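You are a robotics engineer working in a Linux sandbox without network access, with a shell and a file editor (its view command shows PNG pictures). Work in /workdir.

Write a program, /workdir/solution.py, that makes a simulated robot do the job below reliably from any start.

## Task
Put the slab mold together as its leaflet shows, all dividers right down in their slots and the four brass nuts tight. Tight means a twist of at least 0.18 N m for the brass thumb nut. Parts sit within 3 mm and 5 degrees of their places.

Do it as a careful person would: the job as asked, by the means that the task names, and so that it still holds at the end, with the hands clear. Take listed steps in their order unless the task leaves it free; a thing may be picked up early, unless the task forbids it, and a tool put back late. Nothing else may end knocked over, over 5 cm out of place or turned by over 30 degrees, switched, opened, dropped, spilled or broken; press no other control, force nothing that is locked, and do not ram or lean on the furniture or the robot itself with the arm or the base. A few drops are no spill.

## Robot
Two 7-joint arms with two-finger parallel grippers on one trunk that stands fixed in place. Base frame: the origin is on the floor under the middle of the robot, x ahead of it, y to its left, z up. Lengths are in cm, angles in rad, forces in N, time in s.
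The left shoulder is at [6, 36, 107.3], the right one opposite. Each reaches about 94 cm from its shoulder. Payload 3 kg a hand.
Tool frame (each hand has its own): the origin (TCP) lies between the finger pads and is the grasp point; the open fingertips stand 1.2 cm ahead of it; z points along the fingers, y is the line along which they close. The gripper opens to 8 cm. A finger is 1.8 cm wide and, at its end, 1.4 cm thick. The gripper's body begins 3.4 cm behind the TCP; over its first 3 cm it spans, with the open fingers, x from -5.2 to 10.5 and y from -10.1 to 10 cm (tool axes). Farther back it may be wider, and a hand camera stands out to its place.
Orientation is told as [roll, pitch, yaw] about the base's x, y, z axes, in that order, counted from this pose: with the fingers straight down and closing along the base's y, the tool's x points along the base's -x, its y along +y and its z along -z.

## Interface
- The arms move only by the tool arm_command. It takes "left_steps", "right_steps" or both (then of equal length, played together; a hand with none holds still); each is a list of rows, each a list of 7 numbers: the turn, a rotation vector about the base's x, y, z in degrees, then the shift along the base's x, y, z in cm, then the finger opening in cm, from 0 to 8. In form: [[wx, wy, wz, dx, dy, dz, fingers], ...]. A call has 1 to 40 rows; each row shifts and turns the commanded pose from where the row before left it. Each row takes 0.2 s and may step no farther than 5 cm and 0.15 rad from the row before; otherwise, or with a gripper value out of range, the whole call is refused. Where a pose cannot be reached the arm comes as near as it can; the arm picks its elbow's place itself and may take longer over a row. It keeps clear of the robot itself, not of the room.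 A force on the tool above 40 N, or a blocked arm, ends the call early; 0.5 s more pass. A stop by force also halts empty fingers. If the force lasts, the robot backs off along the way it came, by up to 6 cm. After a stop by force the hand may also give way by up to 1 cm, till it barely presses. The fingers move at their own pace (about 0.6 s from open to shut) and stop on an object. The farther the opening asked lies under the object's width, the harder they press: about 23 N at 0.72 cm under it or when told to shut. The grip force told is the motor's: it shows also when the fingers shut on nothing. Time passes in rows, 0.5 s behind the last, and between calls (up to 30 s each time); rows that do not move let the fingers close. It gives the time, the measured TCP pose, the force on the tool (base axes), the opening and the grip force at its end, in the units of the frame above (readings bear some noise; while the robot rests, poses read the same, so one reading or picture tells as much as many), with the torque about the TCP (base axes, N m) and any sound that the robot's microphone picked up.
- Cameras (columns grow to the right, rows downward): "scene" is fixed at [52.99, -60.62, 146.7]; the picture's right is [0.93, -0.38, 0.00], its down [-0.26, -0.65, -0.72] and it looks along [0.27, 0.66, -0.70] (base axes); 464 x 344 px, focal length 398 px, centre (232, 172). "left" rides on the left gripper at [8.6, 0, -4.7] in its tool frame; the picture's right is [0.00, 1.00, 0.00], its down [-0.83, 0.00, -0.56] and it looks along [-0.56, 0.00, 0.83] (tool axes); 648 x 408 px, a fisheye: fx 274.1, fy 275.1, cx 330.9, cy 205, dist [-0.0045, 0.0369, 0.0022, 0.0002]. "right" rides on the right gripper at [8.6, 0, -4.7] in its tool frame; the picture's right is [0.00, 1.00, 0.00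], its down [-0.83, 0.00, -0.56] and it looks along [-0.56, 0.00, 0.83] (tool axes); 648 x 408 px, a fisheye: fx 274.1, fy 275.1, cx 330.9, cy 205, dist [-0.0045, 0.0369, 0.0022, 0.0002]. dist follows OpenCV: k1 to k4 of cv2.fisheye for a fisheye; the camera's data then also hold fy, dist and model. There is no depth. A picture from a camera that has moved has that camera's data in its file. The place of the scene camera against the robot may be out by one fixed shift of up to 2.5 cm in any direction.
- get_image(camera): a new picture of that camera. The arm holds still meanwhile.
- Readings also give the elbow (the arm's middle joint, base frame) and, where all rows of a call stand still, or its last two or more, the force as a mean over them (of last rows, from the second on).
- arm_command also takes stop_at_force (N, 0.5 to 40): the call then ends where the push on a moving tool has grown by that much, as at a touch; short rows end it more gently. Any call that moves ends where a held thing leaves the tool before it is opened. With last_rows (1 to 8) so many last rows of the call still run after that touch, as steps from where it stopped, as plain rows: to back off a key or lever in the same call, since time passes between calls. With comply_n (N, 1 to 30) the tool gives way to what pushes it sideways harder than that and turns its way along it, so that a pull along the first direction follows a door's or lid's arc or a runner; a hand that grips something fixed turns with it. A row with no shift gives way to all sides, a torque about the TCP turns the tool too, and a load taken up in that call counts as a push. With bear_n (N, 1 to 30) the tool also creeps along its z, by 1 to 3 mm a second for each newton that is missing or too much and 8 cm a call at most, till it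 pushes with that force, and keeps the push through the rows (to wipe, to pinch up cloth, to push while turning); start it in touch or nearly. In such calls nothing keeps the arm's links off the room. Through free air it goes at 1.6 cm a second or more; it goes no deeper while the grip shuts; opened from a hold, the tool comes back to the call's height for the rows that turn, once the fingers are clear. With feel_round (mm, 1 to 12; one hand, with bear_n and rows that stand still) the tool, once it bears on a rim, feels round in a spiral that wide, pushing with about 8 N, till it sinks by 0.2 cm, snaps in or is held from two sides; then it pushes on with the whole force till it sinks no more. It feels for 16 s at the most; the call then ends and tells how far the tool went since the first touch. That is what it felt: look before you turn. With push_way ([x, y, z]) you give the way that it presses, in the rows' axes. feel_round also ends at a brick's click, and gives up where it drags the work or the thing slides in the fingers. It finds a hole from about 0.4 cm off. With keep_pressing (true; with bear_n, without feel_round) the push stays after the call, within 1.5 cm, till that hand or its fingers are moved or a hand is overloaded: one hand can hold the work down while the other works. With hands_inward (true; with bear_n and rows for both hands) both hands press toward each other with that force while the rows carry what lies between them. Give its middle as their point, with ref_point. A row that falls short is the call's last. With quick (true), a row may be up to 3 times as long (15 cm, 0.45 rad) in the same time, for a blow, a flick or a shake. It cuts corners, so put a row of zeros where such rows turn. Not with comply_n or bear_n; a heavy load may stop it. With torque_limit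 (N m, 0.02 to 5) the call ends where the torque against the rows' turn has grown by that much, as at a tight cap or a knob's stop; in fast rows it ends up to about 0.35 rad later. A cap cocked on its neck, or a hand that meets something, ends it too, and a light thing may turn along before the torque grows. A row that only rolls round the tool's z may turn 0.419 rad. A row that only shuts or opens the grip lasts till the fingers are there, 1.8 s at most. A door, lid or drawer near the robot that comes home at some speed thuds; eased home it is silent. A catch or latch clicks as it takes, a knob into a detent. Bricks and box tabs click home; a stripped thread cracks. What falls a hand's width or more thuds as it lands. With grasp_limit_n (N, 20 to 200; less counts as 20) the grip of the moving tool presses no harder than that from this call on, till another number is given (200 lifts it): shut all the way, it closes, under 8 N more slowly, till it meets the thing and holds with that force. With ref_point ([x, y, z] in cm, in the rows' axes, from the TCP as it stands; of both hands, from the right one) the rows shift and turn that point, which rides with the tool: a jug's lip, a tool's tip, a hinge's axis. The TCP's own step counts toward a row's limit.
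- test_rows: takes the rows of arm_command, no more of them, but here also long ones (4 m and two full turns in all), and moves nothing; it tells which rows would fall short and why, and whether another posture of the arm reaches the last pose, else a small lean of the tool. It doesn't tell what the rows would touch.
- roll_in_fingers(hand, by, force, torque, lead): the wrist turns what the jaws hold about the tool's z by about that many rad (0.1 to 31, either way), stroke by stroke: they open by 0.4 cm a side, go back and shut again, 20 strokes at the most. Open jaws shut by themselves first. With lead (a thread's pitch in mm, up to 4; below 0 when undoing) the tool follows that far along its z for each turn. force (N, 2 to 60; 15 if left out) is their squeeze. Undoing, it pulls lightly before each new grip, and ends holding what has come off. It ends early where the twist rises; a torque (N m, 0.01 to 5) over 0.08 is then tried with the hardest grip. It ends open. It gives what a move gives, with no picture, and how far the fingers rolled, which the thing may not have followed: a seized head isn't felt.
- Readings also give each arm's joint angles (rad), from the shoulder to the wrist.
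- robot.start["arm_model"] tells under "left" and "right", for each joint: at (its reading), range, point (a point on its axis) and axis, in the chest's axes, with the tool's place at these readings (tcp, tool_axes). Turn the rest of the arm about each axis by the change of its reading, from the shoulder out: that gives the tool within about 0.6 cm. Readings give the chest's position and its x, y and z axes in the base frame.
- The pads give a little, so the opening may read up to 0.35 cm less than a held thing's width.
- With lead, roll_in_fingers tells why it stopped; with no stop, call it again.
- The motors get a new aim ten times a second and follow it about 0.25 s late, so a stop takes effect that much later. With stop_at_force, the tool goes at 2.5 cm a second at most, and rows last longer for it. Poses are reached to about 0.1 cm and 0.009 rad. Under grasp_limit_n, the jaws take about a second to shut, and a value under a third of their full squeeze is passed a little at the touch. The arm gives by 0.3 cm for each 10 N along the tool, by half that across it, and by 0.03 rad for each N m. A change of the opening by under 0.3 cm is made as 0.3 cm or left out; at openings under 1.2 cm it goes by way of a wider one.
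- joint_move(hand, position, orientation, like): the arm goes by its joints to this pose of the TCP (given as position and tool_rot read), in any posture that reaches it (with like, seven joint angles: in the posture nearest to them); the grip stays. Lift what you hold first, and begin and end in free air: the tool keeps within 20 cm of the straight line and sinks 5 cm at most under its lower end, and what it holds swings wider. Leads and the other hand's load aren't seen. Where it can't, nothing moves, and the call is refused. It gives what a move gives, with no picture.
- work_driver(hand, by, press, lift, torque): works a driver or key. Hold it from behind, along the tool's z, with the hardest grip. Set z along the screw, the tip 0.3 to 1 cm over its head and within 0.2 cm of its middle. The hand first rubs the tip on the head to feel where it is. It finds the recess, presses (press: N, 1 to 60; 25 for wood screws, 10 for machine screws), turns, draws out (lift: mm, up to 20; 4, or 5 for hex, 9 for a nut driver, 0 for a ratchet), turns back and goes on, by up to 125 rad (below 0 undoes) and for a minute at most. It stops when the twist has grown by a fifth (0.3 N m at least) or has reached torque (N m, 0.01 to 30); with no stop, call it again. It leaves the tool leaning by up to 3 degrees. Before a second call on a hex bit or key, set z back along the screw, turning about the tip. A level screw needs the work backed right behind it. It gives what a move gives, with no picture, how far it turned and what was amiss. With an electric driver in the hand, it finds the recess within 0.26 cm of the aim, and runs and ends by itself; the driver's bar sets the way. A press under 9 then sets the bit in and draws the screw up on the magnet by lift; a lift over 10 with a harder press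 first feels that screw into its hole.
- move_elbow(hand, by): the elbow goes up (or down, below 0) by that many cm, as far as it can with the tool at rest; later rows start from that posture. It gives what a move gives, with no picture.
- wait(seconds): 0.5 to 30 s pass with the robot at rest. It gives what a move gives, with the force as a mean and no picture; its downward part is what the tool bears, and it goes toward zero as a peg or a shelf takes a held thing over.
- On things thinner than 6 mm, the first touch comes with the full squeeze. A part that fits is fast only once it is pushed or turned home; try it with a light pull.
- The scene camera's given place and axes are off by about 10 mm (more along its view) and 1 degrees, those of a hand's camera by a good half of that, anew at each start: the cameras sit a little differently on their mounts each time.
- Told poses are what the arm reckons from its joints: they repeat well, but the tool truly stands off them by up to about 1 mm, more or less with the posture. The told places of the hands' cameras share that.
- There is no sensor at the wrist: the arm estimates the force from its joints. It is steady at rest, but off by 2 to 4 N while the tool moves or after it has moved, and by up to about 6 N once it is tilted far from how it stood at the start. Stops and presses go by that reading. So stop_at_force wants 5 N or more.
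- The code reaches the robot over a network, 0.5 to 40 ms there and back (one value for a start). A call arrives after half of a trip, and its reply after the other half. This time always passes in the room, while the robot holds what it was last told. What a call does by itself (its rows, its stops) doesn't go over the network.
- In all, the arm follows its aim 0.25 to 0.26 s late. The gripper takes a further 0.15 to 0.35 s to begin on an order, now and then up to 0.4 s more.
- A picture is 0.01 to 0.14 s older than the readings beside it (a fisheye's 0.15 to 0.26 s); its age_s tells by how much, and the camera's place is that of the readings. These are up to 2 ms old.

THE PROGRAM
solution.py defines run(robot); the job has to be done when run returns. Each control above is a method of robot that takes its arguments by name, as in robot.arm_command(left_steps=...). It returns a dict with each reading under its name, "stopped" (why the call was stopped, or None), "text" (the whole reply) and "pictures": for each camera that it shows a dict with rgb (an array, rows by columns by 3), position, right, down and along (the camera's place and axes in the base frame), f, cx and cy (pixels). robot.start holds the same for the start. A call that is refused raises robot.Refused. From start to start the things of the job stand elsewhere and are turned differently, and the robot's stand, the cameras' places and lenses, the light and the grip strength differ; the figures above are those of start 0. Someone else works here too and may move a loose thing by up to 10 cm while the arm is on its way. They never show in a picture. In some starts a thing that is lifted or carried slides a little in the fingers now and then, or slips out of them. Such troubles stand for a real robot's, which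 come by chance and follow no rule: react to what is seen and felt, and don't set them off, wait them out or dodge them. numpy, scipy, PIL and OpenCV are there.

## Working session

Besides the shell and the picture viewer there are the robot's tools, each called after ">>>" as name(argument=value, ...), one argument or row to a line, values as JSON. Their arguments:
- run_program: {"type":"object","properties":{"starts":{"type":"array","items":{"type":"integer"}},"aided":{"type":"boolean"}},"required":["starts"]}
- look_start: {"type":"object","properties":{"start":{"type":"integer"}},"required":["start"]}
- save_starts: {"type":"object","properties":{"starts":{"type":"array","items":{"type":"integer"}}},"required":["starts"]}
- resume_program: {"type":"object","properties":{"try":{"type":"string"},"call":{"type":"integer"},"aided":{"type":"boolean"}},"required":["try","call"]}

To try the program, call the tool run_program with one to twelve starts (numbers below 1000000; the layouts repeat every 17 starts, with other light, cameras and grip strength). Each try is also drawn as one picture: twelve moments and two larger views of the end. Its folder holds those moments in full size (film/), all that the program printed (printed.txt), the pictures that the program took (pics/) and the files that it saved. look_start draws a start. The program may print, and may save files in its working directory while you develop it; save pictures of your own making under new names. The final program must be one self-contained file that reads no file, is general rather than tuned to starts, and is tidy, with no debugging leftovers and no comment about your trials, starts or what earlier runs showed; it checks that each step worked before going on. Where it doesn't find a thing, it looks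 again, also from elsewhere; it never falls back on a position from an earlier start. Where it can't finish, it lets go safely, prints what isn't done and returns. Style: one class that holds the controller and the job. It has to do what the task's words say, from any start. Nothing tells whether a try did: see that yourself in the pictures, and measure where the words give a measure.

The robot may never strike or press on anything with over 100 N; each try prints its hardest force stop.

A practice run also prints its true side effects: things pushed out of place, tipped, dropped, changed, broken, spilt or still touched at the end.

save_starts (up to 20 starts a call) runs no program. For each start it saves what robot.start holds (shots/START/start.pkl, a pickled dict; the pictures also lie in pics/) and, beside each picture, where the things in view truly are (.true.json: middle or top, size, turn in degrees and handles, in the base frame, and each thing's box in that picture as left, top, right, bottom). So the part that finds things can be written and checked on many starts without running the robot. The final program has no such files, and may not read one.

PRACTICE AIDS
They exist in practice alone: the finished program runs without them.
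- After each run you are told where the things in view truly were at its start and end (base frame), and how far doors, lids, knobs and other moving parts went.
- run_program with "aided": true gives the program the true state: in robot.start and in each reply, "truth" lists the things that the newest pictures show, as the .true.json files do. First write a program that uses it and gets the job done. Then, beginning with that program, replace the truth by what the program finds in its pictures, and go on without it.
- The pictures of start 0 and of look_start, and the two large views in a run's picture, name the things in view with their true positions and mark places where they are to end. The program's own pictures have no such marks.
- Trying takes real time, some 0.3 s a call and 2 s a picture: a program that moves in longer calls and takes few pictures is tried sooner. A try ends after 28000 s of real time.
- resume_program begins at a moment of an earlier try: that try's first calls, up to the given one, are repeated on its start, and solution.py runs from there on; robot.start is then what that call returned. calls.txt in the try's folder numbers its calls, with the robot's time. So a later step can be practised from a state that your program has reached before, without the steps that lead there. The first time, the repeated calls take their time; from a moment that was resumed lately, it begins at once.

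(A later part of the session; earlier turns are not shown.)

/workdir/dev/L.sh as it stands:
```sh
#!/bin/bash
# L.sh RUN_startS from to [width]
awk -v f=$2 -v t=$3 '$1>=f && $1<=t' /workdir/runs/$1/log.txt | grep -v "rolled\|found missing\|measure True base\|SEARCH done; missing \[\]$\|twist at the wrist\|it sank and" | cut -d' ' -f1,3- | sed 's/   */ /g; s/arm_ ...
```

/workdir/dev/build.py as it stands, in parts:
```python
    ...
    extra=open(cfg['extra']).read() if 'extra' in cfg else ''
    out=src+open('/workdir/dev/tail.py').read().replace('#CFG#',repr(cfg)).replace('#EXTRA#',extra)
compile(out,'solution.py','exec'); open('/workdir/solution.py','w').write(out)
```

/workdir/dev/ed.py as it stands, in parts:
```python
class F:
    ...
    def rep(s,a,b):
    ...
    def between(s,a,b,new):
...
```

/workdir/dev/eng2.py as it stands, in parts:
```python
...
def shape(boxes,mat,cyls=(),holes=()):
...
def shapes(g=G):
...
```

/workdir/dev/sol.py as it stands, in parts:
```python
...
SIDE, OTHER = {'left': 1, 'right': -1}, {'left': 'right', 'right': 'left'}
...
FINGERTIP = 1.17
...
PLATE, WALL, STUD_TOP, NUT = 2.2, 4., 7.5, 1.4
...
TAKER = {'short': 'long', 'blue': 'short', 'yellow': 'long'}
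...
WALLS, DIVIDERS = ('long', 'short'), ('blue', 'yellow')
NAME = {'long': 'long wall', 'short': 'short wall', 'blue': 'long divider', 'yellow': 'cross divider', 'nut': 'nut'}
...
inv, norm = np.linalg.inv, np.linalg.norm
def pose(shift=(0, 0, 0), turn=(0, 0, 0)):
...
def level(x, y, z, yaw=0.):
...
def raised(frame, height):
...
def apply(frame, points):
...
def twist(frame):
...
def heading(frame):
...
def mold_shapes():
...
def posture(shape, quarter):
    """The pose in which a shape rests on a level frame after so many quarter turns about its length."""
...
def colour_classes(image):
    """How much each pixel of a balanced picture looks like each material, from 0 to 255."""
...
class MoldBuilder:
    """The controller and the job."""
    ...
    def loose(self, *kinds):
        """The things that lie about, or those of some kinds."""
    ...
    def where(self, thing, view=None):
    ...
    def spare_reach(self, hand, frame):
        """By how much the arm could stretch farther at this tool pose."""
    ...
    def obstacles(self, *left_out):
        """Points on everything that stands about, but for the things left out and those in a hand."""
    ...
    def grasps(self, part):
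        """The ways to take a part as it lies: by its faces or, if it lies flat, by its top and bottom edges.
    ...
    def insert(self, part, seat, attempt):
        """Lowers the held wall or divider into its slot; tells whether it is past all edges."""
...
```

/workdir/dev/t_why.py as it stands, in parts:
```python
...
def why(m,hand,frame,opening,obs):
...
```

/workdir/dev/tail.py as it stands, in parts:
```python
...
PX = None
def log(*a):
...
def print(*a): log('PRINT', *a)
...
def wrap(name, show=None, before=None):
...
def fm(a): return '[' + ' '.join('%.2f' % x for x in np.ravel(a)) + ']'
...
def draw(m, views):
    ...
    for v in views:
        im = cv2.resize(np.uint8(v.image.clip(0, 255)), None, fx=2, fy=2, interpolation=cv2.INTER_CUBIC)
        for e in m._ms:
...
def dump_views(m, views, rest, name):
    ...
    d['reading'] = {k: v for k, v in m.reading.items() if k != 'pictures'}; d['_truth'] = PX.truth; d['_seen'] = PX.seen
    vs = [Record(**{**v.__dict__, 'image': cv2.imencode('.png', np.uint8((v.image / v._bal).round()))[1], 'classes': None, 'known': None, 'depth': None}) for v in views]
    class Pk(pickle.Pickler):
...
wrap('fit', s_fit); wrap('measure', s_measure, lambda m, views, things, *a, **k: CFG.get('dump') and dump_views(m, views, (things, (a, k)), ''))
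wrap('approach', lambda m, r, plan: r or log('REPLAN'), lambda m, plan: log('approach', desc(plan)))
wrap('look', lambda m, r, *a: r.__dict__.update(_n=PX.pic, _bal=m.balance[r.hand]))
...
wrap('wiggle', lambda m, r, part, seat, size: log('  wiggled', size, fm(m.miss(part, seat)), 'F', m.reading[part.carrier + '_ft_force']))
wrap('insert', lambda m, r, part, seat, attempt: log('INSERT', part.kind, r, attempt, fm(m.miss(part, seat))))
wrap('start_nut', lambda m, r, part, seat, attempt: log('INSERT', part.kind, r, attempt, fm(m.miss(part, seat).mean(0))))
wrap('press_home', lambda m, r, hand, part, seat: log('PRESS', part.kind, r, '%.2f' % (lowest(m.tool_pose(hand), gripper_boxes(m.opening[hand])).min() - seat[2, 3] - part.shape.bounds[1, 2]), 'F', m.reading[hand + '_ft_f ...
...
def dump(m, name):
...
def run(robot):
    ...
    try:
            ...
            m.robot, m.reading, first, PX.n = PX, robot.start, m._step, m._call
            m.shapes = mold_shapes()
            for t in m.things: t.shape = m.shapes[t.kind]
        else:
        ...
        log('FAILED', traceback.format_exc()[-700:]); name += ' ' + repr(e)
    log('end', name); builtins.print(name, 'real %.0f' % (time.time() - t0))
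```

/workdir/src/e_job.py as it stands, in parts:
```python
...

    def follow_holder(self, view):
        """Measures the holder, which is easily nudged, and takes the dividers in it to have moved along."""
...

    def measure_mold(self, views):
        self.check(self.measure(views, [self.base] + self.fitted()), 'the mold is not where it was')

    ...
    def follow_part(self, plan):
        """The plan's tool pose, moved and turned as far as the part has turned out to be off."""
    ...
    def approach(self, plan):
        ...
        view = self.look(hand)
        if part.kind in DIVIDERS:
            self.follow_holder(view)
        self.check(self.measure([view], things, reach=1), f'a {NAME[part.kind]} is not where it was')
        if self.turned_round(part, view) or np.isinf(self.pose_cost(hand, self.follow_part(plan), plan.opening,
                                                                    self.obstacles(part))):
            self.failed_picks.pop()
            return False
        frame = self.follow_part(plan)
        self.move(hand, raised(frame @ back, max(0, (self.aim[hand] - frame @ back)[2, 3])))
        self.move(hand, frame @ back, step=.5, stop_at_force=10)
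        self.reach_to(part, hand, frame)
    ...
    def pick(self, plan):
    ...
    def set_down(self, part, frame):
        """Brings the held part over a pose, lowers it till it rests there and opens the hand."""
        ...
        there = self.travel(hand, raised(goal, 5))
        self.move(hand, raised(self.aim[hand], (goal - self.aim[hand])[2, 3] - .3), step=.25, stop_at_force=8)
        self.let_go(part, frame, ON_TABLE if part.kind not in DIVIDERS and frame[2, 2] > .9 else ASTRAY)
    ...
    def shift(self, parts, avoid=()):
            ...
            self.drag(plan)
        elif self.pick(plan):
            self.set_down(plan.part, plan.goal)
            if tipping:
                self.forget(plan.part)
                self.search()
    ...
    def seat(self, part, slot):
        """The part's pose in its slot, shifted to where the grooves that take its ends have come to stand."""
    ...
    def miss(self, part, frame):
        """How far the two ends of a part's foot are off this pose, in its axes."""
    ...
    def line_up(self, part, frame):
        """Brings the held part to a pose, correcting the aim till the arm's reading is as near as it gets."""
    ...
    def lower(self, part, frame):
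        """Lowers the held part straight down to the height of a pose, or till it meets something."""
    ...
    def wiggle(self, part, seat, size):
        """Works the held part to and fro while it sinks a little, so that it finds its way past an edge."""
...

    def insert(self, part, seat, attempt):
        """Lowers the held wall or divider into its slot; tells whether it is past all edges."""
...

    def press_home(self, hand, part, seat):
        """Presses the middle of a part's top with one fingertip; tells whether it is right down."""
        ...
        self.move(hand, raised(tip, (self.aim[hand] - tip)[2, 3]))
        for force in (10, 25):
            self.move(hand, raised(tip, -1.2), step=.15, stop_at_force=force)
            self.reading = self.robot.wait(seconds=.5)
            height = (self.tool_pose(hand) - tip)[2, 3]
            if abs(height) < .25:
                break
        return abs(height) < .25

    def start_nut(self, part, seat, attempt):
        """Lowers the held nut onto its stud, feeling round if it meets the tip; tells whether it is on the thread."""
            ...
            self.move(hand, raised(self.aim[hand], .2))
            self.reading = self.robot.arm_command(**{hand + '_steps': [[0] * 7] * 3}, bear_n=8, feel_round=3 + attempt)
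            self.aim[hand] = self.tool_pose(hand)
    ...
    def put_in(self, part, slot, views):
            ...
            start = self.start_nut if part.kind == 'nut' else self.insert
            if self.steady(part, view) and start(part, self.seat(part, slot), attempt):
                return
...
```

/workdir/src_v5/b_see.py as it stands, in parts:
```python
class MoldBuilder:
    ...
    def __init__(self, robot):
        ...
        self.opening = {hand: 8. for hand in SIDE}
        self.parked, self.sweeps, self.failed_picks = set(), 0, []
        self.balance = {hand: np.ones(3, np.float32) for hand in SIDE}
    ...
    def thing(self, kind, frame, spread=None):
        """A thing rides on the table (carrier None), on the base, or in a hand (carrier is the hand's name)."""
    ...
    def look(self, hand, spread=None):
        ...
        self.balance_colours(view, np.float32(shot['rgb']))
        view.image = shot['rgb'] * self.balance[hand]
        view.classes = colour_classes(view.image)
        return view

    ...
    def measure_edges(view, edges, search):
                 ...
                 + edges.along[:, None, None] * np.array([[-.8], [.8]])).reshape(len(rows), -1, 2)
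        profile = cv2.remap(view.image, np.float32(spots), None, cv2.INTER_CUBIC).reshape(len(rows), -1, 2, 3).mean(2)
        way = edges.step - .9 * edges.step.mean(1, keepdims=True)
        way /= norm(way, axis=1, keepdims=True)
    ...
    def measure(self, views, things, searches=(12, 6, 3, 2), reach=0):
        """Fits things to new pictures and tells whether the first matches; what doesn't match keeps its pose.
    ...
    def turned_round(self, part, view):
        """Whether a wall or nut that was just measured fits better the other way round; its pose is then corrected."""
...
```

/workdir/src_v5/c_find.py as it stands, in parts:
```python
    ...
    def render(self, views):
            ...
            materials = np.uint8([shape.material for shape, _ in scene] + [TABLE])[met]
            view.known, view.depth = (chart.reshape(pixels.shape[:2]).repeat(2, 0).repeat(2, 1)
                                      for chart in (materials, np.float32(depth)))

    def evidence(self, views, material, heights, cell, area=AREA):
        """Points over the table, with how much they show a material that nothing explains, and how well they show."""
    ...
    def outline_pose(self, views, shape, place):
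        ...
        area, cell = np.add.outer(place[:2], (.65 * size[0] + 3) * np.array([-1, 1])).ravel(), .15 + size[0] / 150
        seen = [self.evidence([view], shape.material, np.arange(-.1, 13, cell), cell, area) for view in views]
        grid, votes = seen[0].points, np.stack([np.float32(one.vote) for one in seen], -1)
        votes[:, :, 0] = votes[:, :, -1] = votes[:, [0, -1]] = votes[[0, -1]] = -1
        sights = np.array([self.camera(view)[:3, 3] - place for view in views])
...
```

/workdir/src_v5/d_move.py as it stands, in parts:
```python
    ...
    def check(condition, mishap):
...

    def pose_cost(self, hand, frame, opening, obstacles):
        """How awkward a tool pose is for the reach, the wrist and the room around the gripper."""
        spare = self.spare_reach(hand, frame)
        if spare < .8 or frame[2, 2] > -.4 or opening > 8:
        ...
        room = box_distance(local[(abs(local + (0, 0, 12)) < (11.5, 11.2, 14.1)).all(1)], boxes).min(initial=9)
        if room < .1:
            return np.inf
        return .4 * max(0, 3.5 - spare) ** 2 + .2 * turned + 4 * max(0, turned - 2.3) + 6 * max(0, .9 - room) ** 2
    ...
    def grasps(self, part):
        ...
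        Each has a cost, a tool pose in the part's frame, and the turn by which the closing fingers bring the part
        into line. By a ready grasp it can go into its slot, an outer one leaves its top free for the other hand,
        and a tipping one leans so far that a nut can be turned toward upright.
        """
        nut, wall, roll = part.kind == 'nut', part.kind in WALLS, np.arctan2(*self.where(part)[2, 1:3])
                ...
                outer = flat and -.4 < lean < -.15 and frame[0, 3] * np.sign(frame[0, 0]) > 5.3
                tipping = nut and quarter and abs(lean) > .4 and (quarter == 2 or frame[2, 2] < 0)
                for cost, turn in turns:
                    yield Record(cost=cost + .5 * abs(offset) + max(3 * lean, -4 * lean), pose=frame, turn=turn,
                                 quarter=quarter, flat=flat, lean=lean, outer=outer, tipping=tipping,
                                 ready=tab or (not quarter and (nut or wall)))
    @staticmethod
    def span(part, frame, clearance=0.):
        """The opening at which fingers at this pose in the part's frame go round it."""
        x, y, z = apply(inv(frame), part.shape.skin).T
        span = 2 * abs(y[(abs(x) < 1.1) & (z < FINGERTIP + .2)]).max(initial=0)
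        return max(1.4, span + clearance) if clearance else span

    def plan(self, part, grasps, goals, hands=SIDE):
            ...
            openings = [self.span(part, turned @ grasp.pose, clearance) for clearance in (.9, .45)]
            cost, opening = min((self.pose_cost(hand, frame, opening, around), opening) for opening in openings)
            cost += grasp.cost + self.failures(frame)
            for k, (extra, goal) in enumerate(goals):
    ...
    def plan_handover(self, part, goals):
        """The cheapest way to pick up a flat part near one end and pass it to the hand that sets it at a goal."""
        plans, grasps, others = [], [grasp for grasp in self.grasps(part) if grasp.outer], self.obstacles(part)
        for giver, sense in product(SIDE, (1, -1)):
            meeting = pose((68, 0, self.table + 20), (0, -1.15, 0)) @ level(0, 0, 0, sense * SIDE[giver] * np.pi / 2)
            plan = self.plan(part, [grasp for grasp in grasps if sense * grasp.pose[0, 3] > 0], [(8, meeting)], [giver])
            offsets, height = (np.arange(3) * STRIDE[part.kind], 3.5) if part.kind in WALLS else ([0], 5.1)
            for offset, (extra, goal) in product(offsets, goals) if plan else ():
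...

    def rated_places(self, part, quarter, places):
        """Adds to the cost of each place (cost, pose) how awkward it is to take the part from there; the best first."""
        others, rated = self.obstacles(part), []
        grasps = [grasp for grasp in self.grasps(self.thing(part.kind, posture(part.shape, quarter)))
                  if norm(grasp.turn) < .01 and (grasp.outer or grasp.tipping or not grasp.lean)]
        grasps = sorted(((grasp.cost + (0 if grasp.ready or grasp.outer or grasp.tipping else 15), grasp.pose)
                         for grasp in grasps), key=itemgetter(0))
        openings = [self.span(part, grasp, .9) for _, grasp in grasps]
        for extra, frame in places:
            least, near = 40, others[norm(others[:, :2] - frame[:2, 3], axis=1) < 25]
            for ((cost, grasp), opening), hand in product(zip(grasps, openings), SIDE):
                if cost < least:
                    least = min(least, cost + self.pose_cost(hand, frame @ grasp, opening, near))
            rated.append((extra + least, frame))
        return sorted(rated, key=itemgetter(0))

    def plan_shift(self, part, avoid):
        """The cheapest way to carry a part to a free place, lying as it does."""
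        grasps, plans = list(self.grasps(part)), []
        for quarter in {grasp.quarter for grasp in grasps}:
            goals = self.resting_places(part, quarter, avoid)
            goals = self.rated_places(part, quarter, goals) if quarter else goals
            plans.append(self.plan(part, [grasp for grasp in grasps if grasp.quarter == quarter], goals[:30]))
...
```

```bash
cd /workdir
bash dev/L.sh 022_start64 586 660 150; cat > /tmp/t1.py <<'EOF'
import sys; sys.path.insert(0,'/workdir/dev')
from t_why import *
def load(f):
    class U(pickle.Unpickler):
        def find_class(s,mod,n): return super().find_class('sol' if mod in('solution','__main__') else mod,n)
    m=MoldBuilder.__new__(MoldBuilder); m.work_place=None; m.__dict__.update(U(open(f,'rb')).load()); m.shapes=mold_shapes()
    for t in m.things: t.shape=m.shapes[t.kind]
    return m
for f,kind in (('022_start65/ck5','blue'),('022_start64/ck10','yellow')):
    m=load(f'/workdir/runs/{f}.pkl')
    for part in m.loose(kind):
        T=m.where(part); obs=np.vstack([m.obstacles(part),apply(T,part.shape.skin)])
        print(f,fm(T[:3,3]),'clutter near',fm(m.clutter[norm(m.clutter[:,:2]-T[:2,3],axis=1)<14][:12]))
        for hand in ['right']:
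            out=[]
            for g in m.grasps(part):
                if g.ready and abs(g.turn[0])<.1:
                    fr=T@g.pose; out.append('%s%.0f:%s(%.1f)'%('+-'[int(g.pose[0,0]>0)],g.lean*57.3,why(m,hand,fr,1.4,obs),m.spare_reach(hand,fr)))
            print('  ',*out)
EOF
python /tmp/t1.py
```

```text
586 PRESS yellow True 0.14 F [-1.0, -0.7, -0.4]
590 measure True yellow[B] m0.90 n85 [-1.82 0.06 2.19 -0.24 0.15 -90.10]
590 === STEP 9 cross divider 3
596 approach yellow right cost 2.4 open 1.4 lean-5 at [84.36 -25.47 79.66]
600 measure True holder[T] m0.66 n1253 [83.33 -21.00 74.13 -1.02 0.35 11.98]
600 measure True yellow[T] m0.94 n138 [84.39 -25.82 74.62 6.32 0.95 12.45]
600 REPLAN
608 approach yellow right cost 6.2 open 1.4 lean-10 slant12 roll11 at [85.07 -29.05 79.83]
612 measure True holder[T] m0.70 n1114 [83.32 -21.08 74.09 -0.52 0.17 12.31]
612 measure True yellow[T] m0.90 n245 [85.09 -29.21 74.61 -6.61 -0.55 12.41]
612 REPLAN
612 approach yellow right cost 6.9 open 1.4 off-3 slant7 at [82.28 -29.42 78.10]
618 measure True holder[T] m0.79 n1107 [83.31 -21.09 74.09 -0.66 0.23 12.19]
618 measure True yellow[T] m0.88 n127 [85.10 -29.21 74.61 -6.43 -0.45 12.50]
623 measure True yellow[T] m0.79 n77 [85.23 -29.16 74.55 -6.50 -0.60 12.32]
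625 grip right 0.0 0.29 39.2 z 4.04
629 measure True yellow[right] m0.88 n59 [-0.10 -0.05 -0.02 0.12 0.04 0.00]
629 set down yellow [70.00 -20.00 73.93]
635 grip right 1.4 1.41 0.0 z 3.43
645 approach yellow right cost 1.3 open 1.4 at [70.00 -20.00 79.03]
651 measure True holder[T] m0.81 n1222 [83.37 -20.93 74.04 -0.48 -0.16 12.27]
651 measure True yellow[T] m0.30 n374 [70.01 -19.50 74.23 0.53 1.45 89.99]
656 measure False yellow[T] m0.07 n393 [70.01 -19.50 74.23 0.53 1.45 89.99]
656 PRINT Trying again: a cross divider is not where it was
022_start65/ck5 [83.4 -11.3 74.7] clutter near []
   +-35:ok(7.8) +-30:ok(7.1) +-25:ok(6.1) +-20:ok(5.0) +-15:ok(3.8) +-10:ok(2.3) +-5:reach(0.8) +0:reach(-0.9) +5:reach(-2.6) +10:reach(-4.4) +15:reach(-6.3) +20:reach(-8.2) +25:reach(-10.1) +30:reach(-12.1) +35:reach(-14.0) +40:reach(-15.9) +45:reach(-17.8) --35:reach(-14.0) --30:reach(-12.1) --25:reach(-10.1) --20:reach(-8.2) --15:reach(-6.3) --10:reach(-4.4) --5:reach(-2.6) -0:reach(-0.9) -5:reach(0.8) -10:ok(2.3) -15:ok(3.8) -20:ok(5.0) -25:ok(6.1) -30:ok(7.1) -35:ok(7.8) -40:ok(8.3) -45:ok(8.7)
022_start65/ck5 [83.6 -14.6 74.7] clutter near []
   +-35:ok(8.5) +-30:ok(7.8) +-25:ok(6.9) +-20:ok(5.8) +-15:ok(4.5) +-10:ok(3.1) +-5:ok(1.5) +0:reach(-0.2) +5:reach(-1.9) +10:reach(-3.8) +15:reach(-5.7) +20:reach(-7.6) +25:reach(-9.5) +30:reach(-11.5) +35:reach(-13.4) +40:reach(-15.3) +45:reach(-17.2) --35:reach(-13.4) --30:reach(-11.5) --25:reach(-9.5) --20:reach(-7.6) --15:reach(-5.7) --10:reach(-3.8) --5:reach(-1.9) -0:reach(-0.2) -5:ok(1.5) -10:ok(3.1) -15:ok(4.5) -20:ok(5.8) -25:ok(6.9) -30:ok(7.8) -35:ok(8.5) -40:ok(9.0) -45:ok(9.4)
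022_start64/ck10 [69.9 -20.2 74.1] clutter near []
  
```

```bash
cd /workdir && export OMP_NUM_THREADS=1; bash dev/L.sh 022_start64 740 860 150; bash dev/L.sh 022_start65 855 970 150;  ls runs/022_start64/cks* runs/022_start65/cks* | xargs -n1 basename | tr '\n' ' '; python dev/t_why.py 022_start64:1048 022_start65:1323
```

```text
740 STRAY True yellow [72.20 -19.80] m0.97 c1.00 T [72.81 -20.21 74.12] 
748 approach yellow right cost 3.1 open 1.4 lean-5 slant6 at [84.28 -25.33 79.67]
752 measure True holder[T] m0.69 n1356 [83.25 -20.89 74.12 -0.92 0.75 12.29]
752 measure True yellow[T] m0.70 n116 [84.34 -25.89 74.70 -6.73 -0.12 12.67]
757 measure True yellow[T] m0.51 n117 [84.36 -25.88 74.72 -6.71 -0.28 12.65]
759 grip right 0.0 0.29 39.3 z 5.85
763 measure True yellow[right] m0.54 n86 [0.06 -0.06 0.02 0.05 -0.01 -0.03]
766 measure True yellow[right] m0.80 n88 [0.05 -0.06 0.04 0.03 -0.26 -0.03]
786 lined up True [-0.02 0.00 0.02 -0.02 0.01 -0.01]
787 lowered False [0.09 0.02 0.26 0.09 0.00 0.31] h -0.15 F [-2.1, 0.0, 0.0]
787 INSERT yellow True 0 [0.09 0.02 0.06 0.09 0.00 0.11]
788 grip right 1.4 1.41 0.0 z 7.47
792 PRESS yellow True 0.08 F [-0.9, -0.5, 0.6]
796 measure True yellow[B] m0.90 n86 [1.86 0.06 2.19 -0.23 -0.01 -90.19]
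796 === STEP 10 cross divider 4
796 approach yellow right cost 11.7 open 4.9 off3 q1 at [71.87 -17.41 75.29]
802 measure True holder[T] m0.66 n1220 [83.19 -20.66 74.19 0.02 0.66 12.89]
802 measure True yellow[T] m0.98 n296 [69.89 -20.19 74.21 69.55 70.16 68.38]
807 measure True yellow[T] m0.73 n270 [69.86 -20.21 74.21 68.98 69.06 69.35]
810 grip right 0.0 3.89 39.0 z 1.34
814 measure True yellow[right] m0.73 n220 [0.06 0.04 -0.01 0.45 -0.33 -0.75]
814 set down yellow [62.00 -16.00 74.08]
818 grip right 5.0 5.06 0.0 z 1.36
818 approach yellow right cost 10.7 open 4.9 off3 q1 at [64.00 -13.20 75.25]
824 measure True holder[T] m0.86 n803 [83.12 -20.57 74.12 0.09 0.45 12.94]
824 measure True yellow[T] m0.97 n290 [61.90 -15.94 74.11 68.61 69.37 69.00]
829 measure True yellow[T] m0.71 n271 [61.89 -15.98 74.20 68.91 69.07 69.45]
832 grip right 0.0 3.89 39.5 z 1.36
836 measure True yellow[right] m0.70 n219 [-0.01 -0.03 0.00 0.94 -0.19 -0.59]
836 set down yellow [62.00 -16.00 74.08]
840 grip right 5.0 5.08 0.1 z 1.39
840 approach yellow right cost 10.7 open 4.9 off3 q1 at [64.00 -13.20 75.25]
846 measure True holder[T] m0.88 n803 [83.14 -20.54 74.14 0.08 0.36 12.91]
846 measure True yellow[T] m0.97 n290 [61.79 -15.93 74.20 69.23 69.79 68.71]
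851 measure True yellow[T] m0.72 n288 [61.78 -15.98 74.21 69.03 69.11 69.36]
854 grip right 0.0 3.89 38.7 z 1.34
858 measure True yellow[right] m0.68 n216 [-0.03 -0.06 0.01 0.26 -0.03 -0.70]
858 set down yellow [62.00 -16.00 74.08]
859 approach blue left cost 13.7 open 4.9 off6 lean-10 q3 HANDOVER at [78.35 24.00 75.46]
866 measure True holder[T] m0.80 n133 [82.05 -13.47 73.99 0.05 -0.03 20.50]
866 measure True blue[T] m0.88 n435 [72.21 21.99 74.23 -89.62 -0.19 0.11]
871 measure True blue[T] m0.97 n334 [72.20 21.97 74.28 -90.08 -0.16 0.07]
874 grip left 0.0 3.89 30.6 z 1.38
878 measure True blue[left] m0.66 n255 [-0.03 -0.04 -0.01 -0.09 -0.08 0.03]
878 HANDOVER
883 measure True blue[left] m0.76 n236 [-0.03 -0.04 -0.01 -0.07 0.00 -0.00]
887 measure True blue[left] m0.72 n375 [-0.01 -0.12 0.15 0.31 -0.03 -0.73]
889 grip right 0.0 0.29 30.2 z 21.89
890 grip left 5.5 5.49 0.0 z 21.74
895 measure True blue[right] m0.72 n84 [-0.22 0.05 -0.09 -0.02 0.11 0.04]
895 HANDED OVER
900 measure True blue[right] m0.72 n81 [-0.25 0.05 -0.06 0.02 0.01 0.06]
914 lined up True [0.01 0.04 -0.07 0.01 0.02 0.00]
915 lowered True [0.13 0.06 0.26 0.13 0.04 0.44] h -0.19 F [-5.6, -2.1, 4.4]
915 INSERT blue True 0 [0.13 0.06 0.06 0.13 0.04 0.24]
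916 grip right 1.4 1.4 0.1 z 7.38
920 PRESS blue True 0.02 F [-1.4, -1.0, 0.2]
924 measure True blue[B] m0.33 n148 [-0.01 1.88 2.21 -0.18 0.10 0.15]
924 === STEP 6 long divider 2
924 approach blue right cost 14.9 open 4.9 off4 q3 at [70.93 -24.13 76.83]
930 measure True holder[T] m0.73 n389 [82.13 -13.25 74.03 -0.05 0.03 19.94]
930 measure True blue[T] m0.78 n435 [71.01 -19.38 76.91 -40.84 91.69 -76.15]
935 measure True blue[T] m0.84 n353 [71.01 -19.39 76.96 -40.67 91.73 -76.08]
938 grip right 0.0 3.89 30.3 z 2.31
942 measure True blue[right] m0.79 n265 [-0.06 0.16 -0.01 -0.23 -0.09 0.34]
942 set down blue [64.00 -18.00 74.15]
948 grip right 5.0 4.98 0.2 z 1.20
948 approach blue right cost 15.0 open 4.9 off4 q3 at [66.00 -22.20 75.32]
954 measure True holder[T] m0.78 n533 [82.15 -13.27 74.06 -0.04 -0.06 19.75]
954 measure True blue[T] m0.76 n422 [63.97 -18.07 74.24 -69.03 69.09 -69.53]
959 measure True blue[T] m0.88 n347 [63.96 -18.03 74.31 -69.56 69.64 -69.18]
962 grip right 0.0 3.89 29.9 z 1.21
966 measure True blue[right] m0.81 n271 [-0.08 -0.04 -0.03 -0.36 -0.03 -0.29]
966 set down blue [64.00 -18.00 74.15]
970 grip right 5.0 4.98 0.0 z 1.23
970 approach blue right cost 15.0 open 4.9 off4 q3 at [66.00 -22.20 75.32]
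cks1048.pkl cks740.pkl cks1153.pkl cks1323.pkl cks452.pkl cks638.pkl cks824.pkl 022_start64:1048 yellow [71.2 -17.9 74.1] h-92 r-90 p0
  grasps 918 outer 18
   left outer {'reach': 13, 'hit3': 2, 'tips-low': 3}
   left all {'body-low': 1, 'reach': 301, 'wrist': 4}
   right outer {'wrist': 9, 'tips-low': 6, 'ok': 3}
   right all {'body-low': 30, 'wrist': 41, 'tips-low': 130, 'reach': 3, 'open': 102}
022_start65:1323 blue [66.1 -18.0 74.2] h-90 r-90 p0
  grasps 918 outer 36
   left outer {'tips-low': 12, 'hit3': 6, 'reach': 18}
   left all {'body-low': 6, 'tips-low': 14, 'reach': 236, 'wrist': 28, 'open': 22}
   right outer {'wrist': 18, 'tips-low': 12, 'ok': 6}
   right all {'wrist': 45, 'body-low': 30, 'tips-low': 129, 'open': 102}
```

```bash
cd /workdir && free -m; cat /sys/fs/cgroup/memory.max /sys/fs/cgroup/memory.peak /sys/fs/cgroup/memory.events 2>/dev/null; cat /sys/fs/cgroup/memory/memory.limit_in_bytes /sys/fs/cgroup/memory/memory.oom_control 2>/dev/null; dmesg 2>/dev/null | tail -3; df -h /workdir | tail -1; du -sh runs; ls -la runs/022_start74/dump | tail -4; cat runs/022_start74/printed.txt | head; cat dev/off.py | head -40
```

```text
               total        used        free      shared  buff/cache   available
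Mem:            3984         382        3487          13         367        3601
Swap:              0           0           0
9223372036854771712
oom_kill_disable 0
under_oom 0
oom_kill 0
/dev/vda        252G   14G   68G  17% /
12G	runs
-rw-r--r-- 1 agent agent  6035954 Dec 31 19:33 0904a.pkl
-rw-r--r-- 1 agent agent  7703732 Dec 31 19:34 0930s.pkl
-rw-r--r-- 1 agent agent  9451179 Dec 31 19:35 0956s.pkl
-rw-r--r-- 1 agent agent 11128397 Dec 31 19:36 0982s.pkl
"""offline helpers: load the solution's class and feed it recorded views"""
import sys,glob,pickle,time,json
import numpy as np, cv2
sys.path.insert(0,'/workdir/dev')
np.set_printoptions(precision=2,suppress=True,linewidth=160)
src=''.join(open(f).read() for f in sorted(glob.glob('/workdir/src/[a-y]_*.py')))
if open('/workdir/dev/sol.py').read()!=src:
    import os; open('/tmp/sol%d'%os.getpid(),'w').write(src); os.system('cp /tmp/sol%d /workdir/dev/.s%d; mv /workdir/dev/.s%d /workdir/dev/sol.py'%((os.getpid(),)*3))
from sol import *
import sol
from lay import layout
class Fake:
    def __init__(s,start): s.start=pickle.load(open(f'/workdir/shots/{start}/start.pkl','rb'))
    def wait(s,seconds): return s.d['read']
    def get_image(s,camera): return {'pictures':{camera:s.d['pic']}}
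def survey(start):
    r=Fake(start); m=MoldBuilder(r); V=[]
    for d in pickle.load(open(f'/workdir/runs/007_start{start}/D.pkl','rb')): r.d=d; V.append(m.look(d['hand'],ARM_SPREAD))
    return m,V
def draw(view,measured,sc=2):
    im=cv2.resize(np.uint8(view.image.clip(0,255)),None,fx=sc,fy=sc,interpolation=cv2.INTER_CUBIC)
    for e in measured:
        if e.view is view:
            for u,r,w in zip(e.found-e.across*e.miss[:,None],e.miss,e.weight):
                x,y=np.int32((u+.5)*sc)
                if 0<=x<im.shape[1] and 0<=y<im.shape[0]: im[y,x]=(0,0,255) if w<.2 else (0,255,0) if abs(r)<1 else (255,0,0)
    return im
def save(im,name='a'): cv2.imwrite(f'/workdir/v/{name}.png',im[:,:,::-1] if im.ndim==3 else im)
STARTS=[0,1,3,4,6,8,9,10,12,13,14,16]
def shot_of(f):
    d=json.load(open(f)); d={k:np.array(v) if isinstance(v,list) else v for k,v in d.items()}
    d['rgb']=cv2.imread(f[:-5]+'.png')[:,:,::-1].copy(); return d
def replay(run,count):
    """survey views of a run, from its pictures"""
    r=Fake(0); st=r.start
    mount={h:inv(pose(st[h+'_position'],Rotation.from_euler('xyz',st[h+'_tool_rot']).as_rotvec())@DOWN)@told_camera(st['pictures'][h]) for h in SIDE}
    def read(h,T): return {h+'_position':T[:3,3],h+'_tool_rot':Rotation.from_matrix((T@DOWN)[:3,:3]).as_euler('xyz'),h+'_grip_width':8.}
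    for h in SIDE:
        st['pictures'][h]=shot_of(f'/workdir/runs/{run}/pics/000_{h}.json'); st.update(read(h,told_camera(st['pictures'][h])@inv(mount[h])))
    m=MoldBuilder(r); V=[]
```

```bash
cd /workdir && export OMP_NUM_THREADS=1; cat dev/t_stray.py | head -30; cat dev/dumps.py | head -30; /usr/bin/time -v python dev/t_stray.py runs/022_start74/dump/0982s.pkl 2>&1 | grep -v "^\s" | tail -5; python - <<'EOF'
import subprocess,resource,time
t=time.time(); r=subprocess.run('python dev/t_stray.py runs/022_start74/dump/0982s.pkl',shell=True,capture_output=True,text=True); print(r.stdout[-300:],r.stderr[-300:],time.time()-t,resource.getrusage(resource.RUSAGE_CHILDREN).ru_maxrss/1e3,'MB')
EOF
```

```text
import sys; sys.path.insert(0,'/workdir/dev')
from dumps import *
def terr2(m,p):
    c=apply(m.where(p),p.shape.bounds.mean(0)); ts=[t for t in m._seen if TN[p.kind] in t['name']]
    t=min(ts,key=lambda t:norm(c-t['centre'])); return c-t['centre'],t['tilt'],'%.0f'%np.degrees(np.arccos(m.where(p)[2,2]))
if __name__=='__main__':
  for f in sys.argv[1:]:
    m,vs,kind,place=load(f,True); m.random=np.random.default_rng(1); t0=time.time(); bf=m.best_fit; L=[]
    def spy(*a): L.append(bf(*a)); return L[-1]
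    m.best_fit=spy; r=m.find_stray(vs,kind,place); p=L[-1]
    print(f[5:],kind,r,len(L)//2,*terr2(m,p),'m%.2f c%.2f'%(p.match,p.colour),'%.0fs'%(time.time()-t0),flush=True)
import sys; sys.path.insert(0,'/workdir/dev')
from off import *
SH=mold_shapes()
class Un(pickle.Unpickler):
    def persistent_load(s,k): return SH[k]
def load(path,classes=False):
    d,vs,things,searches=Un(open(path,'rb')).load()
    m=MoldBuilder.__new__(MoldBuilder); m.__dict__.update(d); m.shapes=SH
    for v in vs:
        v.image=cv2.imdecode(v.image,1)*v._bal
        if classes: v.classes=colour_classes(v.image)
    return m,vs,things,searches
TN = {'long': 'long mold', 'short': 'short mold', 'blue': 'long div', 'yellow': 'cross div', 'nut': 'nut', 'base': 'mold base', 'holder': 'holder'}
def terr(m,p,view=None):
    c = apply(m.where(p,view), p.shape.bounds.mean(0)); ts = [t for t in m._truth if TN[p.kind] in t['name']]
    return c-min(ts, key=lambda t: norm(c - t['centre']))['centre'] if ts else np.full(3,np.nan)
bash: line 449: /usr/bin/time: No such file or directory
 0fs'%(time.time()-t0),flush=True)
                                  ~~~~~^^^^^
  File "/workdir/dev/t_stray.py", line 5, in terr2
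    t=min(ts,key=lambda t:norm(c-t['centre'])); return c-t['centre'],t['tilt'],'%.0f'%np.degrees(np.arccos(m.where(p)[2,2]))
ValueError: min() iterable argument is empty
 12.251572608947754 640.416 MB
```

```bash
cd /workdir && python - <<'EOF'
import re,glob,collections
c=collections.Counter(); L=[]
for f in sorted(glob.glob('runs/02[0-2]*/log.txt')):
    g=0
    for l in open(f):
        w=l.split()
        if len(w)>2 and w[2]=='grip': g=int(w[0])
        if len(w)>2 and w[2]=='PRESS':
            c[w[3],int(w[0])-g,w[4]]+=1
            if int(w[0])-g>4: L.append((f[5:17],*w[3:6]))
print(sorted(c.items())); print(L)
EOF
ls -l --time-style=full-iso runs/022_*/dump/*s.pkl | awk '{print substr($7,1,8), $9}' | sort | awk '$1>"19:33:30" && $1<"19:38:00"'
```

```text
[(('blue', 4, 'True'), 62), (('blue', 6, 'False'), 4), (('blue', 6, 'True'), 2), (('long', 4, 'True'), 71), (('short', 4, 'True'), 70), (('yellow', 4, 'True'), 112)]
[('020_start13/', 'blue', 'True', '0.02'), ('020_start13/', 'blue', 'True', '0.06'), ('022_start65/', 'blue', 'False', '1.71'), ('022_start65/', 'blue', 'False', '1.84'), ('022_start68/', 'blue', 'False', '1.76'), ('022_start74/', 'blue', 'False', '1.65')]
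19:33:52 runs/022_start68/dump/0858s.pkl
19:34:30 runs/022_start74/dump/0930s.pkl
19:35:33 runs/022_start74/dump/0956s.pkl
19:36:20 runs/022_start68/dump/0961s.pkl
19:36:22 runs/022_start74/dump/0982s.pkl
19:36:38 runs/022_start71/dump/1126s.pkl
```

```bash
cd /workdir && cat > /tmp/e2.py <<'EOF'
import sys; sys.path.insert(0,'/workdir/dev')
from ed import F
with F('src/b_see.py') as f:
    f.rep("""        view.image = shot['rgb'] * self.balance[hand]
        view.classes = colour_classes(view.image)
""","""        view.rgb, view.balance = shot['rgb'], self.balance[hand]
        view.classes = colour_classes(view.rgb * view.balance)
""")
    f.rep("""        profile = cv2.remap(view.image, np.float32(spots), None, cv2.INTER_CUBIC).reshape(len(rows), -1, 2, 3).mean(2)
""","""        profile = cv2.remap(np.float32(view.rgb), np.float32(spots), None, cv2.INTER_CUBIC) * view.balance
        profile = profile.reshape(len(rows), -1, 2, 3).mean(2)
""")
    f.rep("self.parked, self.sweeps, self.failed_picks = set(), 0, []","self.parked, self.sweeps, self.failed_picks, self.tried_places = set(), 0, [], []")
with F('src/c_find.py') as f:
    f.rep("""            view.known, view.depth = (chart.reshape(pixels.shape[:2]).repeat(2, 0).repeat(2, 1)
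                                      for chart in (materials, np.float32(depth)))
""","""            view.known, view.depth = (chart.reshape(pixels.shape[:2]).repeat(2, 0).repeat(2, 1)
                                      for chart in (materials, np.float16(depth)))
""")
    f.rep("""        seen = [self.evidence([view], shape.material, np.arange(-.1, 13, cell), cell, area) for view in views]
        grid, votes = seen[0].points, np.stack([np.float32(one.vote) for one in seen], -1)
""","""        votes = []
        for view in views:
            seen = self.evidence([view], shape.material, np.arange(-.1, 13, cell), cell, area)
            votes.append(np.float32(seen.vote))
        grid, votes = seen.points, np.stack(votes, -1)
""")
with F('src/d_move.py') as f:
    f.rep('''    def pose_cost(self, hand, frame, opening, obstacles):
        """How awkward a tool pose is for the reach, the wrist and the room around the gripper."""
''','''    def pose_cost(self, hand, frame, opening, obstacles, give=0.):
        """How awkward a tool pose is for the reach, the wrist and the room; the obstacles may give way so far."""
''')
    f.rep("        if room < .1:\n","        if room < .1 - give:\n")
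    f.rep('''        into line. By a ready grasp it can go into its slot, an outer one leaves its top free for the other hand,
        and a tipping one leans so far that a nut can be turned toward upright.
''','''        into line. By a ready grasp it can go into its slot, by a tipping one a nut can be turned toward upright,
        and one near an end lets its giver hold the part out to the other hand.
''')
    f.rep('''                tipping = nut and quarter and abs(lean) > .4 and (quarter == 2 or frame[2, 2] < 0)
''','''                giver = outer and ('right' if frame[2, 1] > 0 else 'left')
                tipping = nut and quarter and abs(lean) > .4 and (quarter == 2 or frame[2, 2] < 0)
''')
    f.rep("quarter=quarter, flat=flat, lean=lean, outer=outer, tipping=tipping,","quarter=quarter, flat=flat, lean=lean, giver=giver, tipping=tipping, give=.5 * tab,")
    f.rep('''    def span(part, frame, clearance=0.):
        """The opening at which fingers at this pose in the part's frame go round it."""
        x, y, z = apply(inv(frame), part.shape.skin).T
        span = 2 * abs(y[(abs(x) < 1.1) & (z < FINGERTIP + .2)]).max(initial=0)
        return max(1.4, span + clearance) if clearance else span
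''','''    def span(part, frame, clearance=0.):
        """The opening at which fingers at this pose in the part's frame go round it."""
        x, y, z = apply(inv(frame), part.shape.skin).T
        span = 2 * abs(y[(abs(x) < 1.1) & (z < FINGERTIP + .2)]).max(initial=0)
        return max(.55, span) + clearance if clearance else span
''')
    f.rep("""            cost, opening = min((self.pose_cost(hand, frame, opening, around), opening) for opening in openings)
""","""            cost, opening = min((self.pose_cost(hand, frame, opening, around, grasp.give) + extra, opening)
                                for opening, extra in zip(openings, (0, 1)))
""")
    f.rep("""        plans, grasps, others = [], [grasp for grasp in self.grasps(part) if grasp.outer], self.obstacles(part)
""","""        plans, grasps, others = [], list(self.grasps(part)), self.obstacles(part)
""")
    f.rep("""            plan = self.plan(part, [grasp for grasp in grasps if sense * grasp.pose[0, 3] > 0], [(8, meeting)], [giver])
""","""            fitting = [grasp for grasp in grasps if grasp.giver == giver and sense * grasp.pose[0, 3] > 0]
            plan = self.plan(part, fitting, [(8, meeting)], [giver])
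""")
    f.between("    def rated_places(","    def plan_shift(",'''    def rated_places(self, part, quarter, places):
        """Adds to the cost of each place (cost, pose) how awkward it is to take the part from there; the best first.

        Places like those to which parts have been moved before cost more.
        """
        others, rated, ways = self.obstacles(part), [], []
        for grasp, hand in product(self.grasps(self.thing(part.kind, posture(part.shape, quarter))), SIDE):
            onward = grasp.giver == hand or grasp.tipping
            if norm(grasp.turn) < .01 and (onward or not grasp.lean):
                cost = grasp.cost + (0 if onward or grasp.ready else 15)
                ways.append((cost, hand, grasp.pose, self.span(part, grasp.pose, .9)))
        ways.sort(key=itemgetter(0))
        for extra, frame in places:
            least, near = 40, others[norm(others[:, :2] - frame[:2, 3], axis=1) < 25]
            for cost, hand, grasp, opening in ways:
                if cost < least:
                    least = min(least, cost + self.pose_cost(hand, frame @ grasp, opening, near))
            extra += sum(8 / (1 + norm((frame - tried) * (2, 2, 2, .1)) ** 2) for tried in self.tried_places)
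            rated.append((extra + least, frame))
        return sorted(rated, key=itemgetter(0))

''')
with F('src/e_job.py') as f:
    f.between("    def follow_holder(","    def measure_mold(",'''    def follow_holder(self, divider, before):
        """The holder is easily nudged: takes it and its other dividers to have moved as far as one of them has."""
        old, new = (level(*frame[:2, 3], 0, heading(frame)) for frame in (before, self.where(divider)))
        for holder in self.loose('holder'):
            inside = [thing for thing in self.loose(*DIVIDERS)
                      if thing.carrier is None and self.room(holder, self.where(holder), self.where(thing)[None, :3, 3]) < .1]
            if any(thing is divider for thing in inside):
                for item in [thing.link for thing in inside + [holder] if thing is not divider]:
                    item.frame, item.belief = new @ inv(old) @ item.frame, new @ inv(old) @ item.belief

''')
    f.rep("""        if part.kind in DIVIDERS:
            self.follow_holder(view)
        self.check(self.measure([view], things, reach=1), f'a {NAME[part.kind]} is not where it was')
        if self.turned_round(part, view) or np.isinf(self.pose_cost(hand, self.follow_part(plan), plan.opening,
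                                                                    self.obstacles(part))):
            self.failed_picks.pop()
            return False
        frame = self.follow_part(plan)
""","""        self.check(self.measure([view], things, reach=1), f'a {NAME[part.kind]} is not where it was')
        self.follow_holder(part, plan.start)
        frame = self.follow_part(plan)
        cost = self.pose_cost(hand, frame, plan.opening, self.obstacles(part), plan.grasp.give)
        if self.turned_round(part, view) or np.isinf(cost):
            self.failed_picks.pop()
            return False
""")
    f.rep("(goal - self.aim[hand])[2, 3] - .3), step=.25, stop_at_force=8)","(goal - self.aim[hand])[2, 3] - .3), step=.25, stop_at_force=14)")
    f.rep("""        elif self.pick(plan):
            self.set_down(plan.part, plan.goal)
""","""        elif self.pick(plan):
            self.tried_places.append(plan.goal)
            self.set_down(plan.part, plan.goal)
""")
    f.between("    def insert(","    def press_home(",'''    def dip(self, part):
        """Sinks the held part past the rim of its grooves, so gently that it can't turn in the fingers.

        The arm yields where the part is caught: gives None if it isn't, -1 or 1 for one end, and 0 for both ends.
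        """
        hand, start, top = part.carrier, self.where(part), self.aim[part.carrier]
        for depth in np.arange(.3, 1.15, .1):
            self.move(hand, raised(top, -depth))
            lag, pitch = twist(inv(raised(start, -depth)) @ self.where(part))[[2, 4]]
            if lag > .2 or abs(pitch) > .0045:
                self.move(hand, top)
                return -np.sign(pitch) * (abs(pitch) > .003)
        return None

    def enter_grooves(self, part, seat):
        """Tries the held part on its grooves, shifting it aside and away from a caught end till it goes in."""
        along = 0
        for across in (0, .1, -.1, 0, .17, -.17, .05, -.05, .24, -.24, .12, -.12, 0, .2, -.2):
            if not self.line_up(part, raised(seat @ pose((along, across, 0)), WALL + .5)):
                break
            if (caught := self.dip(part)) is None:
                return True
            along -= .06 * caught
        return False

    def insert(self, part, seat):
        """Lowers the held wall or divider into its slot; tells whether it is past all edges."""
        if not (self.enter_grooves(part, seat) if part.kind in TAKER
                else self.line_up(part, raised(seat, STUD_TOP - PLATE + .5))):
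            return False
        for size in (.18, .27, .36, 0):
            self.lower(part, raised(seat, -.2))
            if self.miss(part, seat)[:, 2].mean() < (.9 if size else 1.5):
                return True
            if size:
                self.wiggle(part, seat, size)
        return False

''')
    f.rep("""        for force in (10, 25):
""","""        for force in (10, 22):
""")
    f.rep("""            if abs(height) < .25:
                break
""","""            if not .25 < height < 1:
                break
""")
    f.rep("def start_nut(self, part, seat, attempt):","def start_nut(self, part, seat):")
    f.rep("bear_n=8, feel_round=3 + attempt)","bear_n=8, feel_round=4)")
    f.rep("start(part, self.seat(part, slot), attempt)","start(part, self.seat(part, slot))")
with F('dev/tail.py') as f:
    f.rep("np.uint8(v.image.clip(0, 255))","np.uint8((v.rgb * v.balance).clip(0, 255))")
    f.rep("'image': cv2.imencode('.png', np.uint8((v.image / v._bal).round()))[1]","'rgb': cv2.imencode('.png', v.rgb)[1]")
    f.rep("lambda m, r, part, seat, attempt: log('INSERT', part.kind, r, attempt, fm(m.miss(part, seat))))","lambda m, r, part, seat: log('INSERT', part.kind, r, 0, fm(m.miss(part, seat))))")
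    f.rep("lambda m, r, part, seat, attempt: log('INSERT', part.kind, r, attempt, fm(m.miss(part, seat).mean(0))))","lambda m, r, part, seat: log('INSERT', part.kind, r, 0, fm(m.miss(part, seat).mean(0))))")
    f.rep("lambda m, r, plan: r or log('REPLAN')","lambda m, r, plan: r or (log('REPLAN'), dump(m, 'cks%d.pkl' % PX.n))")
    f.rep("#EXTRA#","""def b_dip(m, part): PX.dip = [m.where(part), m.aim[part.carrier], []]
def s_dipmove(m, r, hand, goal, *a, **k):
    if getattr(PX, '__dict__', {}).get('dip'):
        start, top, out = PX.dip; t = twist(inv(raised(start, (goal - top)[2, 3])) @ m.where(m.load(hand))); out.append('%d/%d' % (round(100 * t[2]), round(1000 * t[4])))
def s_dip(m, r, part): log('  DIP', r, *PX.dip[2]); PX.dip = None
wrap('dip', s_dip, b_dip); wrap('move', s_dipmove); wrap('shift', None, lambda m, *a: (setattr(m, '_call', PX.n), dump(m, 'cks%d.pkl' % PX.n)))
#EXTRA#""")
    f.rep("            m.shapes = mold_shapes()\n","            m.shapes = mold_shapes(); m.__dict__.setdefault('tried_places', [])\n")
    f.rep("log('end', name);","import resource; log('end', name, 'MB', resource.getrusage(0).ru_maxrss // 1000);")
with F('dev/dumps.py') as f:
    f.rep("""        v.image=cv2.imdecode(v.image,1)*v._bal
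""","""        v.rgb=cv2.imdecode(v.__dict__.get('rgb',v.__dict__.get('image')),1); v.balance=v._bal; v.image=v.rgb*v.balance
""")
with F('dev/t_stuck.py') as f:
    f.rep("m.work_place=None;","m.work_place=None; m.tried_places=[];")
EOF
python /tmp/e2.py && python dev/build.py && awk 'length>120{print FILENAME":"FNR": "$0}' src/*.py; export OMP_NUM_THREADS=1; (python dev/t_stuck.py 022_start64:1048 022_start64:740 > /tmp/a.txt 2>&1 &  python dev/t_stuck.py 022_start65:1323 022_start65:1153 > /tmp/b.txt 2>&1; wait); cat /tmp/a.txt /tmp/b.txt
```

```text
src/e_job.py:81:                       if thing.carrier is None and self.room(holder, self.where(holder), self.where(thing)[None, :3, 3]) < .1]
022_start64:1048
   cross divider 4
   8s
   PICK yellow@[71.2 -17.9 74.1] h-92 r-90 right c14 o3 l0 q3 -> [68.0 -16.0 74.1] h90
   PICK yellow@[66.0 -16.0 74.1] h90 r-90 right c14 o-6 l-10 q3 HANDOVER -> [66.3 12.3 76.1] h-180
   IN
022_start64:740
   cross divider 3
   0s
   PICK yellow@[84.4 -25.7 76.6] h13 r-6 right c3 o-0 l-5 q0 -> [66.3 8.6 76.1] h0
   IN
022_start65:1323
   long divider 2
   6s
   PICK blue@[66.1 -18.0 74.2] h-90 r-90 right c17 o-4 l15 q3 -> [68.0 -18.0 74.1] h90
   PICK blue@[66.0 -18.0 74.1] h90 r-90 right c13 o-6 l-10 q3 HANDOVER -> [67.9 7.0 76.2] h91
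   IN
022_start65:1153
   long divider 2
   5s
   PICK blue@[60.6 -19.2 74.2] h-88 r-91 right c17 o-4 l0 q3 -> [68.0 -18.0 74.1] h90
   PICK blue@[66.0 -18.0 74.1] h90 r-90 right c13 o-6 l-10 q3 HANDOVER -> [68.0 7.1 76.2] h91
   IN
```

```bash
cd /workdir && cat > /tmp/x1.py <<'EOF'
_eg = MoldBuilder.enter_grooves
def scan(m, part, seat):
    if not getattr(m, '_scanned', set()) >= {part.kind}:
        m._scanned = getattr(m, '_scanned', set()) | {part.kind}
        for x, y in [(0, 0), (0, .1), (0, -.1), (0, .2), (0, -.2), (0, .3), (0, -.3), (0, 0), (.1, 0), (-.1, 0), (.2, 0), (-.2, 0), (.3, 0), (-.3, 0)]:
            m.line_up(part, raised(seat @ pose((x, y, 0)), WALL + .5)); top = m.aim[part.carrier]
            log('SCAN', part.kind, fm(m.miss(part, seat)[:, :2])); m.dip(part); m.move(part.carrier, top)
    return _eg(m, part, seat)
MoldBuilder.enter_grooves = scan
EOF
python dev/build.py resume=022_start74:6 stop=8 extra=/tmp/x1.py
```

```text
resume try 022_start74 call 423
```

>>> resume_program(
  try="022_start74",
  call=423,
)

```text
start 74: the program ran to its end; ended at 1400 s after 885 calls; force stops 0; side effects: none; picture: runs/023_start74/film.png
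truly, at the start (base frame, cm): long mold wall middle [88.7, 23.4, 76.0], turned 2.0 degrees; short mold wall middle [60.5, -7.7, 76.0], turned -83.0 degrees; long divider middle [74.7, -11.7, 77.5], turned -15.0 degrees; long mold wall middle [87.7, 29.1, 76.0], turned -1.0 degrees; short mold wall middle [63.0, 10.9, 76.0], turned 96.0 degrees; long divider middle [73.9, -14.9, 77.5], turned -15.0 degrees; cross divider middle [73.0, -18.1, 77.5], turned -15.0 degrees; cross divider middle [72.2, -21.3, 77.5], turned -15.0 degrees; cross divider middle [71.4, -24.5, 77.5], turned -15.0 degrees; cross divider middle [70.6, -27.7, 77.5], turned -15.0 degrees; brass thumb nut middle [61.2, 38.0, 74.7], turned -29.0 degrees; brass thumb nut middle [72.7, 23.7, 74.7], turned -176.0 degrees; brass thumb nut middle [74.6, 39.7, 74.7], turned 70.0 degrees; brass thumb nut middle [71.8, 31.9, 74.7], turned 73.0 degrees; divider holder middle [72.6, -19.7, 74.9], turned -105.0 degrees; purple soap wedge middle [65.1, 45.8, 76.2], turned -179.0 degrees
truly, at the end (base frame, cm): long mold wall middle [73.3, 6.6, 78.2], turned -91.0 degrees; short mold wall middle [66.3, 16.3, 78.2], turned -1.0 degrees; long divider middle [68.3, 6.7, 79.1], turned 90.0 degrees; long mold wall middle [59.4, 6.8, 78.2], turned 89.0 degrees; short mold wall middle [66.2, -2.9, 78.2], turned 179.0 degrees; long divider middle [64.2, 6.7, 79.1], turned 90.0 degrees; cross divider middle [73.3, -17.5, 77.6], turned -16.0 degrees; cross divider middle [72.4, -20.7, 77.5], turned -16.0 degrees; cross divider middle [71.4, -23.9, 77.5], turned -16.0 degrees; cross divider middle [66.2, 1.2, 79.2], turned -1.0 degrees; brass thumb nut middle [61.2, 38.0, 74.7], turned -29.0 degrees; brass thumb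 nut middle [72.7, 23.7, 74.7], turned -176.0 degrees; brass thumb nut middle [74.6, 39.7, 74.7], turned 70.0 degrees; brass thumb nut middle [71.8, 31.9, 74.7], turned 73.0 degrees; slab mold base middle [66.4, 6.8, 77.7], turned -91.0 degrees; purple soap wedge middle [65.1, 45.8, 76.2], turned -179.0 degrees
cross divider 2 real 932
```

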